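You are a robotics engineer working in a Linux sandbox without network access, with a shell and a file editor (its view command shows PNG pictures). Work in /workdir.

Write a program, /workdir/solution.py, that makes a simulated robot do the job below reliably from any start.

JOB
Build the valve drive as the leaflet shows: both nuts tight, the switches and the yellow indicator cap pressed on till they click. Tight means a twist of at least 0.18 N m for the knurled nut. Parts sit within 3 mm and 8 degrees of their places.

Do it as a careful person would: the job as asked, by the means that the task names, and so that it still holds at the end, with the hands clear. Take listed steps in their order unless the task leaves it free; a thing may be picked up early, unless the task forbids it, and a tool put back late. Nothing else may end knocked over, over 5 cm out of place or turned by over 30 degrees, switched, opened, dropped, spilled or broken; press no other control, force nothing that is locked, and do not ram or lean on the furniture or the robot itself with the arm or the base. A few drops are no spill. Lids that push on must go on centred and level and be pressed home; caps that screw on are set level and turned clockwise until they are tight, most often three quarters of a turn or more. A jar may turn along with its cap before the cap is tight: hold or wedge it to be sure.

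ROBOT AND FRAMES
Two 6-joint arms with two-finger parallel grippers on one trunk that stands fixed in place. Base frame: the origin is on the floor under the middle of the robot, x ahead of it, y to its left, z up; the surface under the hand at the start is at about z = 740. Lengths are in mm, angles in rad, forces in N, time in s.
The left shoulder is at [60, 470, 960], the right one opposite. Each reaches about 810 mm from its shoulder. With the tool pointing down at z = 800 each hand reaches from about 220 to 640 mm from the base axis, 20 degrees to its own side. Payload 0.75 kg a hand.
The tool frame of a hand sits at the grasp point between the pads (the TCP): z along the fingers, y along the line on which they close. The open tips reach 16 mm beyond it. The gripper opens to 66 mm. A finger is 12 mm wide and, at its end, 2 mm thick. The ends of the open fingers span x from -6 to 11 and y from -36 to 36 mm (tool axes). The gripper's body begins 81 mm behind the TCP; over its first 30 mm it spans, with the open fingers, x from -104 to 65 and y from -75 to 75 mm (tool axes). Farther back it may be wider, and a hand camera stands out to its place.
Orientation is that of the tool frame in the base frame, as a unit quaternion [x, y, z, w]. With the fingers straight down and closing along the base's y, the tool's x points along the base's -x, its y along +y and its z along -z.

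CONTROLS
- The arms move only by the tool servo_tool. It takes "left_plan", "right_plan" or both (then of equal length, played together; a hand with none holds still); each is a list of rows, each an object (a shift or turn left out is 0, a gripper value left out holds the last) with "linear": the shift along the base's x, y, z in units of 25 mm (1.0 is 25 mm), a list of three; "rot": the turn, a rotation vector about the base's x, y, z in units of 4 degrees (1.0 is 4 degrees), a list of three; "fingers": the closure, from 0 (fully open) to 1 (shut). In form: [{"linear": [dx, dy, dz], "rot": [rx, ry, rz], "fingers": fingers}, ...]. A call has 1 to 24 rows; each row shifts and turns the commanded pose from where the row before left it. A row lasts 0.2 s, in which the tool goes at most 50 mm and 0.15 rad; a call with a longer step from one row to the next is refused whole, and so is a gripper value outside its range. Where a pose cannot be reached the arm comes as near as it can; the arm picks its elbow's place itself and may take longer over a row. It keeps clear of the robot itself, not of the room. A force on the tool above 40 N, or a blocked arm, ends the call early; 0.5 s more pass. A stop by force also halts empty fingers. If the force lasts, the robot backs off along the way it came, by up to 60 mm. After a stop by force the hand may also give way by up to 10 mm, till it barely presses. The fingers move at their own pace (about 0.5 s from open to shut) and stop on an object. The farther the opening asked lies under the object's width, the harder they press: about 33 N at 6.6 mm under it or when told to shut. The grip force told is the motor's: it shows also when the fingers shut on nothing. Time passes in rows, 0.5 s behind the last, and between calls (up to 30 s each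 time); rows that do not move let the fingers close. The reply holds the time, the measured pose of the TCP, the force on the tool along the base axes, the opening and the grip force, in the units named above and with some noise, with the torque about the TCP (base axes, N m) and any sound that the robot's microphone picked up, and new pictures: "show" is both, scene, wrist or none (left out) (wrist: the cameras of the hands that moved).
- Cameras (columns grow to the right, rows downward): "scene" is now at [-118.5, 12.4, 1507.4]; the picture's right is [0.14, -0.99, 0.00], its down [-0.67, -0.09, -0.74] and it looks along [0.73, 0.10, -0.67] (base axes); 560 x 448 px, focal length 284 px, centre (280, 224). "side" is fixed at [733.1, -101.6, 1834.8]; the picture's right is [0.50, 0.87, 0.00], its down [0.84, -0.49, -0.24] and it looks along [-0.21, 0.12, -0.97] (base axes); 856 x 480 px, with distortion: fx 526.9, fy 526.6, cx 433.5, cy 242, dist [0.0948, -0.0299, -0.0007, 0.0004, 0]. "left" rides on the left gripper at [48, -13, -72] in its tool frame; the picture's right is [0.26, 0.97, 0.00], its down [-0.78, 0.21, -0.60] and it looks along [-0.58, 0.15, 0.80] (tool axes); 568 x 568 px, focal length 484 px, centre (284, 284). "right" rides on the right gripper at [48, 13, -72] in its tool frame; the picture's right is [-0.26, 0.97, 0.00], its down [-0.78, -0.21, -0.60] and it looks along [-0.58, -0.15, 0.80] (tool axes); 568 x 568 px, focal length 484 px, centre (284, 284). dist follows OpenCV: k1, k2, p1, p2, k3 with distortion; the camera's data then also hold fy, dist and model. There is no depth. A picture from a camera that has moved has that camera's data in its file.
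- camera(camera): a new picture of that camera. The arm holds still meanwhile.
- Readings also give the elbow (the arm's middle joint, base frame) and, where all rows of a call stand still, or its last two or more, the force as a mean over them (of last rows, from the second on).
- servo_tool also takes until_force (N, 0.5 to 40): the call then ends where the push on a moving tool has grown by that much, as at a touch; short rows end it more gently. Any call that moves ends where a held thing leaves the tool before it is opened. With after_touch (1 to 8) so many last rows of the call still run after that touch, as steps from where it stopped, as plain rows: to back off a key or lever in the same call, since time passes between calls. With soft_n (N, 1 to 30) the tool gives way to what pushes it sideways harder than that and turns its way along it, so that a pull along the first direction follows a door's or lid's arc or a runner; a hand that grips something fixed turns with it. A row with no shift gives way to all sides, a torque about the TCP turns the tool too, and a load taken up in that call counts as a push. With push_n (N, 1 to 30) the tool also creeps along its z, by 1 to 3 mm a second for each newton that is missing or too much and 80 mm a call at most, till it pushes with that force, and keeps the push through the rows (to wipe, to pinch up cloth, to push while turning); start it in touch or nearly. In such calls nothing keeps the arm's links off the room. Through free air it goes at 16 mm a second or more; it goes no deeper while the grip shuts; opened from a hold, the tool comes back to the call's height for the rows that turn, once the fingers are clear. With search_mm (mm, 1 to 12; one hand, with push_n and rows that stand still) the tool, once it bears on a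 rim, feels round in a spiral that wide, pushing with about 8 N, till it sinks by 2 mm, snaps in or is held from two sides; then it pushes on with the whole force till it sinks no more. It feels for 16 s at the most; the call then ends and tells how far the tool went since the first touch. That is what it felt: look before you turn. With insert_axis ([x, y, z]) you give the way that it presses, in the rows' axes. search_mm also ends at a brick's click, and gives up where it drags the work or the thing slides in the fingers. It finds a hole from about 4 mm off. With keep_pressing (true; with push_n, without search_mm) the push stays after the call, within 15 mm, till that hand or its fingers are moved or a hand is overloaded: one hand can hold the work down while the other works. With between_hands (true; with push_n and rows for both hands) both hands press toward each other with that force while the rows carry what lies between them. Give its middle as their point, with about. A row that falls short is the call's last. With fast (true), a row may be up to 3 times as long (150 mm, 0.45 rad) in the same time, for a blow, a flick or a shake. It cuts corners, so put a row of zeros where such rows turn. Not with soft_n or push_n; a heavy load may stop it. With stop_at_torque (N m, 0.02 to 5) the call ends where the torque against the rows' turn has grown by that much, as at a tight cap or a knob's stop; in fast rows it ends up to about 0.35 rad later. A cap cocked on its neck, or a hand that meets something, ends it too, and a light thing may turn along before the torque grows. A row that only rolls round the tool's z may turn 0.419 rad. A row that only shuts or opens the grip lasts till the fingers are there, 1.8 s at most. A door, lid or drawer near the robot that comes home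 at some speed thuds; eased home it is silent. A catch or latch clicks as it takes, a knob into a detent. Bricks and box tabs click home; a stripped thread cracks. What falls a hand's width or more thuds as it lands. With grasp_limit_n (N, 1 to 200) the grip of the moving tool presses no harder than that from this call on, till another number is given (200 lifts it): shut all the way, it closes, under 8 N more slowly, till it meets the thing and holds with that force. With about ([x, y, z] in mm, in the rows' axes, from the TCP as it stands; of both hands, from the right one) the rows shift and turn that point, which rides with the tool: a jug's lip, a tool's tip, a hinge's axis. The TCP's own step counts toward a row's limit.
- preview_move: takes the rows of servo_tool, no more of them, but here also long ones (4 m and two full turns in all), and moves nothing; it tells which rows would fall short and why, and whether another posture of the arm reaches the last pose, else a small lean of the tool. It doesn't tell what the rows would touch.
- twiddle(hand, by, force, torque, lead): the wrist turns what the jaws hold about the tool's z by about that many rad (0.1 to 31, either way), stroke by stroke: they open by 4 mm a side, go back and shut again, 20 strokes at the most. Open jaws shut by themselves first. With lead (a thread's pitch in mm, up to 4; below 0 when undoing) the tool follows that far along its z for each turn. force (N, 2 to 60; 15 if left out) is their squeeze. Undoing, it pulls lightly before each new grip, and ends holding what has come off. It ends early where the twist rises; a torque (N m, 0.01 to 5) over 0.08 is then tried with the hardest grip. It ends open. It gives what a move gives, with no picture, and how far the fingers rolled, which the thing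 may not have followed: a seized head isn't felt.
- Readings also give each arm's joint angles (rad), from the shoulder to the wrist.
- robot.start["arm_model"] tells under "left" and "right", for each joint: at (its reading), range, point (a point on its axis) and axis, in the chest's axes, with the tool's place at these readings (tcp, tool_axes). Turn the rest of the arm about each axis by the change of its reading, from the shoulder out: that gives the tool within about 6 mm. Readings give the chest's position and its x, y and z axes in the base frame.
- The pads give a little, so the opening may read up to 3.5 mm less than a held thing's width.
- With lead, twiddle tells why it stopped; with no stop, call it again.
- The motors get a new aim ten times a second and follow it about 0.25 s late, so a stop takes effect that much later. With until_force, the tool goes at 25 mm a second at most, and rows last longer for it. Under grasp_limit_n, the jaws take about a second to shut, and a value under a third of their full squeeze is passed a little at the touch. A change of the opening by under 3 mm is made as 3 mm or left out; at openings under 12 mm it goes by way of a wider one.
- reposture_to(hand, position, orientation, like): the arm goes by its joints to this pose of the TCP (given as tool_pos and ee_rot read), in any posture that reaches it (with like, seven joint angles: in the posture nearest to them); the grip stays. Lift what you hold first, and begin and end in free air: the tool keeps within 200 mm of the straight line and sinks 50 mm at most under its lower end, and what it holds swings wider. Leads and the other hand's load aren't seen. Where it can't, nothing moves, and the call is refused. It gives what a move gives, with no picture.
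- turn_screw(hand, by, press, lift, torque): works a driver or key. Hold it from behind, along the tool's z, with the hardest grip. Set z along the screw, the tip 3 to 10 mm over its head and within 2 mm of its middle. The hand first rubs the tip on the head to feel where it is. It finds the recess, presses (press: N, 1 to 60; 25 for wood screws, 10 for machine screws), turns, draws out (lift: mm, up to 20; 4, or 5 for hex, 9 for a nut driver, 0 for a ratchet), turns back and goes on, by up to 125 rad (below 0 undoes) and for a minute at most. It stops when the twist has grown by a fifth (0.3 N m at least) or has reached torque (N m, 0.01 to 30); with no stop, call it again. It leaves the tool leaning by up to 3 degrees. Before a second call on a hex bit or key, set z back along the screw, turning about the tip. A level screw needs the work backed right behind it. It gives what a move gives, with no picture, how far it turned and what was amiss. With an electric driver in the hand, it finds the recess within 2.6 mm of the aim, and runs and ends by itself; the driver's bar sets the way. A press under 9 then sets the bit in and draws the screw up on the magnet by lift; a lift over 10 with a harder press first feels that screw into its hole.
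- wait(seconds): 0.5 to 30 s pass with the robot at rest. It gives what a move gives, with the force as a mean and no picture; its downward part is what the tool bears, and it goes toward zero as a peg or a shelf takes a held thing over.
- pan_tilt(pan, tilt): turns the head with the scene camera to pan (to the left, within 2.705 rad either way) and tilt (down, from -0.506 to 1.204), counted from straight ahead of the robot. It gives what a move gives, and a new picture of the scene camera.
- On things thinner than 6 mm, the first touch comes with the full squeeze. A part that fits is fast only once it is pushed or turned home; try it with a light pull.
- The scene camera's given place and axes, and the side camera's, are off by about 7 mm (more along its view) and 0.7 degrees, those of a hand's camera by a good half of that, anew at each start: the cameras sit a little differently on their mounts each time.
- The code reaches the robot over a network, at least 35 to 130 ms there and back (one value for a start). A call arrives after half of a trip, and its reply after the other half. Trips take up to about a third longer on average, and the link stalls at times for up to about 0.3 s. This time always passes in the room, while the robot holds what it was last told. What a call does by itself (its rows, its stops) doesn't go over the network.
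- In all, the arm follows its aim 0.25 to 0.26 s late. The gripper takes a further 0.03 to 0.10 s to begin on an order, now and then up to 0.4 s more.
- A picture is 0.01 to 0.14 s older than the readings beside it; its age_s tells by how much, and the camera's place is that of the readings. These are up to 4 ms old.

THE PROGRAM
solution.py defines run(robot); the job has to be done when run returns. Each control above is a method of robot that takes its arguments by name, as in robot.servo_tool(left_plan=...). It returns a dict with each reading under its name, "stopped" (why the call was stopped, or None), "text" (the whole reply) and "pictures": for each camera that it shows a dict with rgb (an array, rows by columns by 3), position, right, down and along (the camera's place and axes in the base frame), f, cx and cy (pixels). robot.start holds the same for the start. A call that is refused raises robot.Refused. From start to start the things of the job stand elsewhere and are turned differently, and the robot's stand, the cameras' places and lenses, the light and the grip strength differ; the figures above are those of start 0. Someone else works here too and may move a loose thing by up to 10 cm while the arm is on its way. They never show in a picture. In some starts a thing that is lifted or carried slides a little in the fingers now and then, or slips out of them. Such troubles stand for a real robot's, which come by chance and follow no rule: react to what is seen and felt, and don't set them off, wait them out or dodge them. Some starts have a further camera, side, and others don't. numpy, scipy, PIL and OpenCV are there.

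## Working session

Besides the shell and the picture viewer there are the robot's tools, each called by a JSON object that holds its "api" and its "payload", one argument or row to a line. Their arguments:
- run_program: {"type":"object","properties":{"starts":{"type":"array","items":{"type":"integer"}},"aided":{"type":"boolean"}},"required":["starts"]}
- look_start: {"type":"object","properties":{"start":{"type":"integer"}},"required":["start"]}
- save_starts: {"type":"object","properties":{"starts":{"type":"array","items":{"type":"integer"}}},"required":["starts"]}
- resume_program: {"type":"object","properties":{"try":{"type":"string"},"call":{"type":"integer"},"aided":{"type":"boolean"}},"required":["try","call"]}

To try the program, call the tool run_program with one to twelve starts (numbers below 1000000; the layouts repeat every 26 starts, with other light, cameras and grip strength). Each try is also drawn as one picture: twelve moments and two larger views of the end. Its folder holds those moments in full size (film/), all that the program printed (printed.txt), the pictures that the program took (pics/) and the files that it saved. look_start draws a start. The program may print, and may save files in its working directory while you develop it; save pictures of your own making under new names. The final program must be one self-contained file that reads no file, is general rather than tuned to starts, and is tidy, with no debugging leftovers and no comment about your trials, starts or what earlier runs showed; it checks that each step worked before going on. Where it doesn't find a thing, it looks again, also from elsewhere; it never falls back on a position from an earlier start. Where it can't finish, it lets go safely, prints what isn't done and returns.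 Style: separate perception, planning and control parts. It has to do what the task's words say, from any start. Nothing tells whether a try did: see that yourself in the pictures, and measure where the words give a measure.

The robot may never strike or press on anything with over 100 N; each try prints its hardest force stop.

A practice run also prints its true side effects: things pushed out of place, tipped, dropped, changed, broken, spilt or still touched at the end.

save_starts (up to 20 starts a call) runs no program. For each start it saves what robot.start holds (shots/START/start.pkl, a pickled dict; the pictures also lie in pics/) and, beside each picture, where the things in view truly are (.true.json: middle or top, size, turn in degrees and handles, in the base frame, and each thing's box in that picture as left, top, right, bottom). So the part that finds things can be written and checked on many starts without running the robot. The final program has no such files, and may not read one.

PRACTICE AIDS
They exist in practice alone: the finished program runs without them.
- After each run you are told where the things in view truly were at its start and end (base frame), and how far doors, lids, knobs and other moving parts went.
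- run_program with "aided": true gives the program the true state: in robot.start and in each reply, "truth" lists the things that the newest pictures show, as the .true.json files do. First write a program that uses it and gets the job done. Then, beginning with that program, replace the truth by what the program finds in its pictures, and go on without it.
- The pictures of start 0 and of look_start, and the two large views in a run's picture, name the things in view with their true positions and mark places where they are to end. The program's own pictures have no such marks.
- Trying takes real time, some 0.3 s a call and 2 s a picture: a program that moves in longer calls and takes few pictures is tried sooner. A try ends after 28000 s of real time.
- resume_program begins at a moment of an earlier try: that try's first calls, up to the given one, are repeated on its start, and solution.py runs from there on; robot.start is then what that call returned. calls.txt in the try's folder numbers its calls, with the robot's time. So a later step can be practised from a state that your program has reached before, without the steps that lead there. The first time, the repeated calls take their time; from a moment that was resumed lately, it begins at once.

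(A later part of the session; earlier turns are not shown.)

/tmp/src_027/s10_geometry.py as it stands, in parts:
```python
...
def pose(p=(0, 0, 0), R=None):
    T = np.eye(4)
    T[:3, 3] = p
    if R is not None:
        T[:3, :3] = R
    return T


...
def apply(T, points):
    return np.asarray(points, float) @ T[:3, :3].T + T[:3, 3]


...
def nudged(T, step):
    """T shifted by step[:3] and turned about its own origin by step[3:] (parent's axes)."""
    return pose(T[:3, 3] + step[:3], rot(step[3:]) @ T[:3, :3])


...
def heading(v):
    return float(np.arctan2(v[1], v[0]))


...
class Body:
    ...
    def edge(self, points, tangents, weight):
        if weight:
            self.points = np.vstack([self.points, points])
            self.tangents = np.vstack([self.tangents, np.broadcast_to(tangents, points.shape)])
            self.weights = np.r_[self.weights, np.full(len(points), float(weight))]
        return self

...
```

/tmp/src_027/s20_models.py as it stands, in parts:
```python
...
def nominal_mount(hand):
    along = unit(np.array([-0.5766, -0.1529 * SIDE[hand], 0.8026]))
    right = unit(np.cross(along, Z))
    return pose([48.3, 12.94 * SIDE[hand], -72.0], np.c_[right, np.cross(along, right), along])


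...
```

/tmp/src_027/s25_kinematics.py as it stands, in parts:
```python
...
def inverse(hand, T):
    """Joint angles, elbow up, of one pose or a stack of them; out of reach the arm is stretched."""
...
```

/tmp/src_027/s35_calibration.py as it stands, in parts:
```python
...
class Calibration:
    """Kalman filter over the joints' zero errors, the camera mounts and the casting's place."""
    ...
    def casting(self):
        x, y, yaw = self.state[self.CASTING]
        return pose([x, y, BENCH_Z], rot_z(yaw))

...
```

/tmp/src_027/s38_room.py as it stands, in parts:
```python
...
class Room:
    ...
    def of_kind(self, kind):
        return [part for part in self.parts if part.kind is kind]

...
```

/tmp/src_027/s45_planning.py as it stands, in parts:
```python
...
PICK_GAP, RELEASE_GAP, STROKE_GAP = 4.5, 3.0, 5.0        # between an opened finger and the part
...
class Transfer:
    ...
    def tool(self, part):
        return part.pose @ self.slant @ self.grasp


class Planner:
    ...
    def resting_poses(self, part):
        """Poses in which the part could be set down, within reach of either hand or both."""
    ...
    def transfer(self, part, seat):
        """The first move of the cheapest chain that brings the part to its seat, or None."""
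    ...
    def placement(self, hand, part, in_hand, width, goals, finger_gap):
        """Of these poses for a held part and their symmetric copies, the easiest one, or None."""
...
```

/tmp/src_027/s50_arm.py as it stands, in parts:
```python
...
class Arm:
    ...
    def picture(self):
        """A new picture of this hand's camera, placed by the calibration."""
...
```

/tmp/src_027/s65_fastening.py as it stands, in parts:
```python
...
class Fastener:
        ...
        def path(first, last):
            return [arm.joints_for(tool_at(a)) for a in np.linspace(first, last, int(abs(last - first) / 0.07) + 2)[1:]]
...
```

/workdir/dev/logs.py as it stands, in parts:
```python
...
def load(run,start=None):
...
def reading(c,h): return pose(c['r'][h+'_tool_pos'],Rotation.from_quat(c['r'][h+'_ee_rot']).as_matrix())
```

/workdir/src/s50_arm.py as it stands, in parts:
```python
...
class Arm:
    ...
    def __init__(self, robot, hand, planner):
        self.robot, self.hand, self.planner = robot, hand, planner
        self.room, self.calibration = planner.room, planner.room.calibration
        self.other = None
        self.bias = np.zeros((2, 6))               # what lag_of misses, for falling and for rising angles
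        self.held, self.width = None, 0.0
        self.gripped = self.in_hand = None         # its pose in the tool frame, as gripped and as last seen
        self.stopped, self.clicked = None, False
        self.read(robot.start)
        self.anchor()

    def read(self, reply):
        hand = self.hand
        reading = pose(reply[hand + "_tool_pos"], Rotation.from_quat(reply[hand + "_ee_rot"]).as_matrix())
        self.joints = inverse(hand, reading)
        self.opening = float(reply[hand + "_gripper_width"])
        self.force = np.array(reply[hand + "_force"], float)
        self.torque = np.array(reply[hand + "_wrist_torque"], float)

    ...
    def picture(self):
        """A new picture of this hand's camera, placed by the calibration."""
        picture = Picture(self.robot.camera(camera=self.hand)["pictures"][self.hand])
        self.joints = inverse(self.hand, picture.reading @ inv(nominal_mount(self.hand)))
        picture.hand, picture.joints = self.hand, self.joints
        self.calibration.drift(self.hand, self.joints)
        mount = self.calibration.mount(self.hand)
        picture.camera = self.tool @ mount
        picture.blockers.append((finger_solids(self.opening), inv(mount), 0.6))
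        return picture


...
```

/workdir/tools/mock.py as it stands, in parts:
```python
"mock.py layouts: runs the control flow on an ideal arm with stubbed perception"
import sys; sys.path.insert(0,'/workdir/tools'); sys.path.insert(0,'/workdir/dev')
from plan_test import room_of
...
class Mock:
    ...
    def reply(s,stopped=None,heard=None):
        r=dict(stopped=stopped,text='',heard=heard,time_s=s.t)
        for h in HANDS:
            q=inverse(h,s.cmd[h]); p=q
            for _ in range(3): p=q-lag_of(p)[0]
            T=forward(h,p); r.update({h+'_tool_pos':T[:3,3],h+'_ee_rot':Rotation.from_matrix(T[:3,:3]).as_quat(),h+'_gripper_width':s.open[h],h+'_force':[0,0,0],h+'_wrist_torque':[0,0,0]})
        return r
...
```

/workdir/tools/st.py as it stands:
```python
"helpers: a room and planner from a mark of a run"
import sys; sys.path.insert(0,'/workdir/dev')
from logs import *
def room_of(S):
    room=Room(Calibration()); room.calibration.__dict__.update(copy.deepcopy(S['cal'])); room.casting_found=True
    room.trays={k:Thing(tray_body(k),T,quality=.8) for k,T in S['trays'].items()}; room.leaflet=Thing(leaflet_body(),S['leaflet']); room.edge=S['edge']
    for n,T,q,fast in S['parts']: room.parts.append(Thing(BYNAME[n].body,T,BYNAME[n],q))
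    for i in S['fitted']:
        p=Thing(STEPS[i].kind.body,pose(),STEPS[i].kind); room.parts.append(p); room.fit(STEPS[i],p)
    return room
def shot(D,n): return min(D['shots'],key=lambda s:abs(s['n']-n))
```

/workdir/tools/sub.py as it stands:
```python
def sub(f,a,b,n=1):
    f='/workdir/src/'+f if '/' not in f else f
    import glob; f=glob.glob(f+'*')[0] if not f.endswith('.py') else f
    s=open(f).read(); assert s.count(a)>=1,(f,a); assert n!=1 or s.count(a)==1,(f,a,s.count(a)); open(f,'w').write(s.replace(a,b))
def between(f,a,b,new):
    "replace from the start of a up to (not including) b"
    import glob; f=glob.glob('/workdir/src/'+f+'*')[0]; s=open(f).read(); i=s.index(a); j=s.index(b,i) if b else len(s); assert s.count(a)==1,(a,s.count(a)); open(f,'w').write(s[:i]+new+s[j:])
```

```bash
cd /workdir; cat > /tmp/e4.py <<'EOF'
import sys; sys.path.insert(0,'/workdir/tools')
from sub import *
sub('s50','''        self.stopped, self.clicked = None, False
''','''        self.stopped, self.clicked = None, False
        self.mountings = []                        # how far from its nominal place the robot reports the camera
''')
sub('s50','''        reading = pose(reply[hand + "_tool_pos"], Rotation.from_quat(reply[hand + "_ee_rot"]).as_matrix())
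        self.joints = inverse(hand, reading)
''','''        self.reading = pose(reply[hand + "_tool_pos"], Rotation.from_quat(reply[hand + "_ee_rot"]).as_matrix())
        self.joints = inverse(hand, self.reading)
''')
sub('s50','''        self.joints = inverse(self.hand, picture.reading @ inv(nominal_mount(self.hand)))
''','''        self.mountings.append(gap(inv(self.reading) @ picture.reading, nominal_mount(self.hand)))
        reported = nudged(nominal_mount(self.hand), np.median(self.mountings[-25:], 0))
        self.joints = inverse(self.hand, picture.reading @ inv(reported))
''')
EOF
python3 /tmp/e4.py; sed -n '/== top plate/,$p' runs/027_start85/notes.txt | cut -c1-150 | head -40; grep -n "cannot be put on" -B9 runs/027_start85/notes.txt | cut -c1-150 | head -44
```

```text
346 483s == top plate
346 483s transfer right False lean 37.76 [ 671.9 -294.4  759.1]
350 496s look [-0.1  6.8 -0.8  0.3 -0.   1.1] 0.76
354 501s closed 50.30 52 [-1.4 -0.6 -0.5  0.4  1.2 -0.1]
356 503s in hand 0.73 [-1.8  0.3 -1.5 -8.7  0.4  8.8] 50.30
356 503s SETBACK no free way for the right hand
359 514s in hand 0.76 [ 0.3  0.   0.  -0.8  0.6  0.4] 50.30
360 515s surprise [-2.9 14.7  5.5 -3.7  0.1 -8.8] [  0.   -5.1 -10.9]
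361 517s down 1.50 [ 1.7  8.6 15.8  2.1 -0.9 -0. ]
361 517s SETBACK the top plate did not come down to the bench
363 521s SETBACK no free way for the right hand
365 528s SETBACK the top plate slipped out of the fingers
368 530s casting 4 True 0.80 297.30 [-0.9  0.3  1.1  0.  -0.1 -0.1]
490 714s SETBACK the top plate was not found
492 717s casting 4 True 0.78 305.81 [ 0.1 -0.1  0.3 -0.1  0.  -0. ]
492 717s Traceback (most recent call last):
  File "/workdir/dev/full.py", line 44, in go
    if step not in B.room.fitted: B.carry_out(step)
                                  ~~~~~~~~~~~^^^^^^
  File "/workdir/src/s70_building.py", line 78, in carry_out
    if self.advance(step):
       ~~~~~~~~~~~~^^^^^^
  File "/workdir/dev/full.py", line 35, in advance
    if len(last)>4 or sum('not found' in n for n in last): raise RuntimeError('setbacks')
                                                           ^^^^^^^^^^^^^^^^^^^^^^^^^^^^^^
RuntimeError: setbacks

68-144 204s lower 15.00 [-0.3 -0.1 20.9  0.4 -0.1  0.4] [-14.8  14.8   7.9] 
69-145 206s helped [-0.5  0.4 19.6  0.6  0.1  0.5] [ 11.6 -11.4  10.5]
70-146 208s lower 41.00 [-1.5  1.2 42.2  0.2  0.1  0.3] [ 6.1 -6.  -5.3] 
71-147 209s lower 36.00 [-0.4  1.7 39.5  0.4 -0.   0.2] [ 8.6 -9.3 -1.6] 
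72-148 209s in hand 0.85 [-1.   0.   0.9  0.2 -4.9 -0.2] 10.00
73-148 209s casting 0 True 0.77 80.99 [-0.2  0.1 -0.1  0.  -0.   0. ]
74-149 211s lower 14.60 [-0.4 -0.6 15.6 -0.1 -0.2  0.3] [ 12.6 -11.9  -3.8] 
75-151 212s in hand 0.90 [-0.3  0.   2.2  0.2 -4.2 -0.2] 10.00
76-151 212s casting 0 True 0.86 121.90 [-0.1 -0.3  0.1  0.   0.1 -0.1]
77:151 212s SETBACK the yellow gear cannot be put on as it is held
--
112-216 312s lower 16.00 [-0.8  0.3 18.9  0.3  0.3 -0.2] [ 1.9 -2.   5.2] 
113-217 313s helped [ 0.2 -0.5 14.5  0.1  0.  -0.3] [  8.  -10.7  11. ]
114-218 314s lower 8.00 [-0.1  0.1 13.1 -0.2  0.2 -0.2] [-14.3  16.4   4.7] 
115-219 316s helped [-0.3  0.3 12.2 -0.2  0.2 -0.2] [ 13.1 -15.2  11.1]
116-220 318s lower 34.00 [-1.7  0.3 34.2  0.2  0.1 -0.2] [ 6.1 -8.  -4.7] 
117-221 320s lower 29.00 [-1.  -0.7 32.2  0.   0.2 -0.1] [ 11.2 -11.4  -1. ] 
118-222 320s in hand 0.85 [-1.8  0.1  0.7  0.3 -6.9 -0.1] 10.00
119-222 320s casting 0 True 0.76 103.75 [-0.1 -0.1  0.3 -0.  -0.  -0. ]
120-223 321s lower 14.20 [ 0.1 -0.8 10.5 -0.4 -0.3  0. ] [ 2.6 -2.5 -5. ] 
121:223 321s SETBACK the red gear cannot be put on as it is held
```

View /workdir/runs/027_start85/film.png

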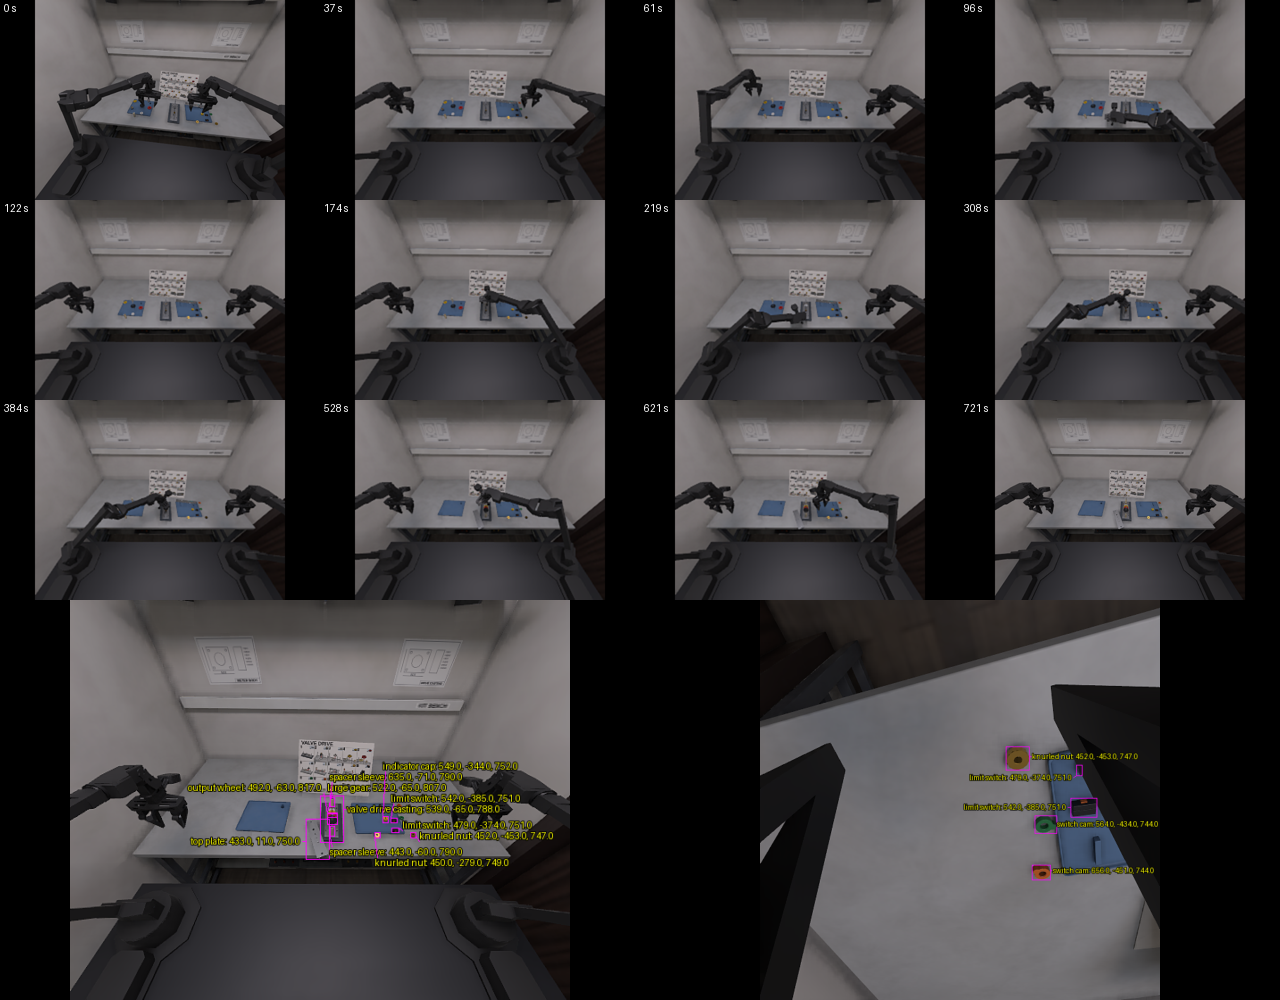

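```bash
cd /workdir; cat > /tmp/t6.py <<'EOF'
import sys; sys.path.insert(0,'/workdir/tools')
from st import *
from s45_planning import *
D=load(27,85); h='right'
for n in list(range(350,368)):
    c=D['calls'][n-1]; tr=[(t['centre'],t.get('yaw'),t.get('tilt'),t['foot_top_z']) for t in c['r'].get('truth') or [] if t['name']=='top plate']
    if c['name']=='camera': print(n,'camera',tr)
    else:
        cal=Calibration(); cal.state=c['state']; T=cal.tool(h,inverse(h,reading(c,h)))
        print(n,c['name'][:5],c['stack'][1:4],'tip',apply(T,TIP),'y',T[:3,1].round(2)*10,'z',T[:3,2]*10,tr,c['r']['right_force'],c['r']['right_gripper_width'],(c['r']['stopped'] or '')[:50])
S=D['marks'][346]; room=room_of(S); P=Planner(room); step=STEPS[7]; part=room.of_kind(TOP_PLATE)[0]
tr=P.transfer(part,room.calibration.casting()@step.rest); print(tr.hand,tr.seated,gap(tr.slant,pose())[3:]/DEG,'goal',tr.goal[:3,3],heading(tr.goal[:3,0])/DEG,'tip in plate',apply(inv(part.pose)@tr.tool(part),TIP))
print(room.calibration.casting()[:3,3],{k:t.pose[:3,3] for k,t in room.trays.items()},room.leaflet.pose[:3,3],room.edge[:3,3])
S=D['marks'][356]; room=room_of(S); P=Planner(room); part=room.of_kind(TOP_PLATE)[0]; A=S['arms'][h]; print('held pose',part.pose[:3,3],part.pose[:3,2]*10)
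g=P.placement(h,part,A['in_hand'],52,[tr.goal],PICK_GAP); print('placement',g is not None and (g[:3,3],heading(g[:3,0])/DEG))
if g is None:
    g=P.placement(h,part,A['in_hand'],52,P.resting_poses(part),PICK_GAP); print('other',g is not None and (g[:3,3],heading(g[:3,0])/DEG))
print('picked at',apply(S['picked_at'],TIP))
EOF
python3 /tmp/t6.py; python3 tools/shots.py 27 85 350,356,359,368 0.9 4
```

```text
350 camera [([664.0, -296.0, 759.0], 79.0, 12, [743.0, 775.0])]
351 servo ['follow', 'move', 'pick'] tip [ 663.1 -316.7  776.6] y [-9.9  1.6  0. ] z [ 1.   6.1 -7.9] [([664.0, -296.0, 759.0], 79.0, 12, [743.0, 775.0])] [-16.6, -0.3, 3.1] 61.0 
352 servo ['follow', 'move', 'pick'] tip [ 667.  -310.2  749. ] y [-9.9  1.6  0. ] z [ 1.   6.1 -7.9] [([664.0, -296.0, 759.0], 79.0, 12, [743.0, 775.0])] [-17.3, -1.3, 5.9] 61.0 
353 servo ['follow', 'settle', 'pick'] tip [ 665.9 -310.1  749.1] y [-9.9  1.6  0.1] z [ 0.9  6.1 -7.8] [([664.0, -296.0, 759.0], 79.0, 12, [743.0, 775.0])] [1.3, 0.0, 1.4] 60.7 
354 servo ['grip', 'pick', 'bring'] tip [ 664.1 -309.9  748.5] y [-9.9  1.6  0.2] z [ 0.8  6.1 -7.9] [([662.0, -295.0, 760.0], 79.0, 15, [741.0, 779.0])] [3.9, -1.1, 1.6] 50.3 
355 servo ['follow', 'move', 'pick'] tip [ 662.7 -310.6  773.8] y [-9.9  1.6  0.3] z [ 0.7  6.1 -7.9] [([660.0, -296.0, 785.0], 79.0, 15, [766.0, 804.0])] [21.2, 1.2, -7.2] 50.3 
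356 camera [([660.0, -296.0, 785.0], 79.0, 15, [766.0, 804.0])]
357 servo ['follow', 'move', 'free_hands'] tip [ 662.5 -311.   803. ] y [-9.9  1.5  0.3] z [ 0.7  6.1 -7.9] [([660.0, -296.0, 814.0], 80.0, 15, [794.0, 834.0])] [16.1, 0.0, -6.9] 50.3 
358 servo ['follow', 'travel', 'set_down'] tip [415.   68.9 749.5] y [-5.   8.3 -2.2] z [ 6.3  1.8 -7.5] [([433.0, 77.0, 762.0], 29.0, 2, [752.0, 772.0])] [-3.6, -7.8, 3.6] 50.3 
359 camera [([433.0, 77.0, 762.0], 29.0, 2, [752.0, 772.0])]
360 servo ['follow', 'move', 'set_down'] tip [420.9  76.4 749.3] y [-4.9  8.4 -2.1] z [ 6.6  2.  -7.2] [([438.0, 84.0, 763.0], 29.0, 2, [755.0, 771.0])] [-7.2, -12.2, 11.8] 50.3 
361 servo ['follow', 'move', 'set_down'] tip [422.8  80.1 749.4] y [-5.   8.4 -2.1] z [ 6.7  2.2 -7.1] [([440.0, 87.0, 763.0], 29.0, 2, [753.0, 773.0])] [-6.9, -12.7, 15.4] 50.3 
362 servo ['follow', 'move', 'free_hands'] tip [422.   78.7 772.9] y [-4.9  8.5 -2. ] z [ 6.6  2.1 -7.2] [([440.0, 86.0, 787.0], 29.0, 2, [778.0, 795.0])] [6.1, 14.8, -9.1] 50.3 
363 repos ['travel', 'set_down', 'free_hands'] tip [421.8  78.4 773. ] y [-4.9  8.5 -2. ] z [ 6.6  2.1 -7.2] [([440.0, 86.0, 787.0], 28.0, 2, [778.0, 795.0])] [3.3, 8.4, -2.5] 50.3 
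364 servo ['follow', 'move', 'free_hands'] tip [420.1  77.1 797.7] y [-4.9  8.5 -2. ] z [ 6.5  2.  -7.3] [([438.0, 84.0, 811.0], 28.0, 2, [803.0, 819.0])] [4.7, 10.3, -7.8] 50.3 
365 servo ['follow', 'travel', 'set_down'] tip [471.4 -27.2 938.2] y [-6.3  7.3 -2.6] z [ 4.9  1.2 -8.6] [([433.0, 11.0, 750.0], 16.0, 171, [734.0, 766.0])] [-3.5, -4.7, -1.5] 0.0 stopped in row 7 (right hand): the held thing left
366 repos ['travel', 'view', 'relocate_casting'] tip [470.9 -27.3 938. ] y [-6.3  7.3 -2.6] z [ 4.9  1.2 -8.6] [([433.0, 11.0, 750.0], 16.0, 171, [734.0, 766.0])] [2.2, 2.9, -1.1] 0.0 
367 servo ['follow', 'travel', 'view'] tip [480.2 -94.3 922.7] y [-6.4  7.6 -0. ] z [  0.7   0.6 -10. ] [([433.0, 11.0, 750.0], 16.0, 171, [734.0, 766.0])] [-12.7, -11.2, -4.1] 65.5 
right False [-11.4  -0.    0. ] goal [ 523.7 -237.7  748. ] -45.000000000000014 tip in plate [-22.2  -0.4  -4.5]
[542.7 -58.9 740. ] {'left': array([573.8, 289.4, 740. ]), 'right': array([ 574.3, -300.3,  740. ])} [768.2 -75.7 748.1] [341.   0. 740.]
held pose [ 666.5 -287.7  779.4] [2.5 0.1 9.7]
placement False
other (array([439.7,  84.3, 740. ]), 29.999999999999996)
picked at [ 664.1 -309.9  748.5]
```

View /tmp/m.png

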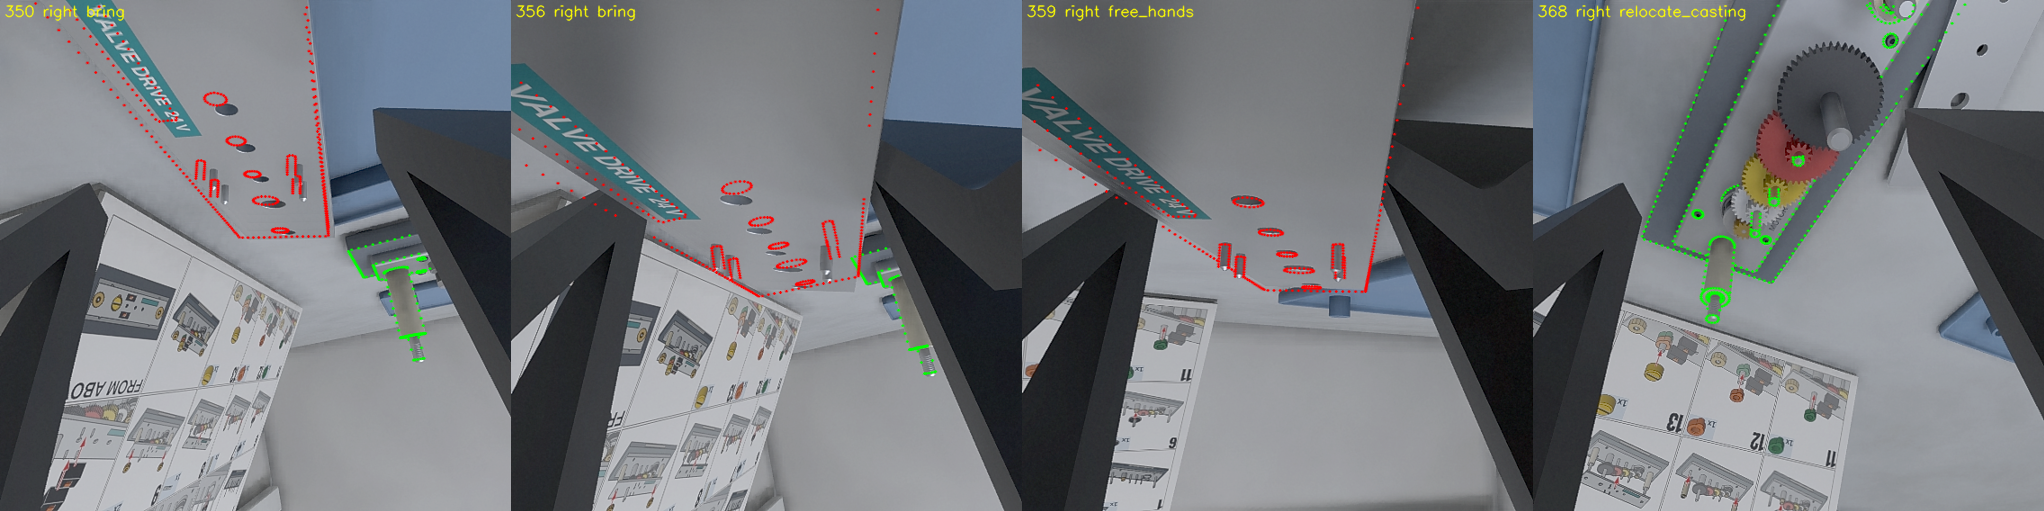

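```bash
cd /workdir && ls && wc -l src/*.py && ls runs | tail -15
```

```text
dev
pics
runs
shots
solution.py
src
start0
tools
   248 src/s10_geometry.py
   212 src/s20_models.py
   135 src/s22_job.py
    82 src/s25_kinematics.py
   279 src/s30_tracking.py
    91 src/s35_calibration.py
   129 src/s38_room.py
    59 src/s40_finding.py
   285 src/s42_spotting.py
   411 src/s45_planning.py
   262 src/s50_arm.py
   282 src/s55_eyes.py
   205 src/s60_handling.py
   196 src/s65_fastening.py
   110 src/s70_building.py
  2986 total
026_start69
026_start70
026_start77
027_start102
027_start80
027_start81
027_start85
027_start87
027_start90
027_start93
027_start94
027_start96
027_start97
027_start98
027_start99
```

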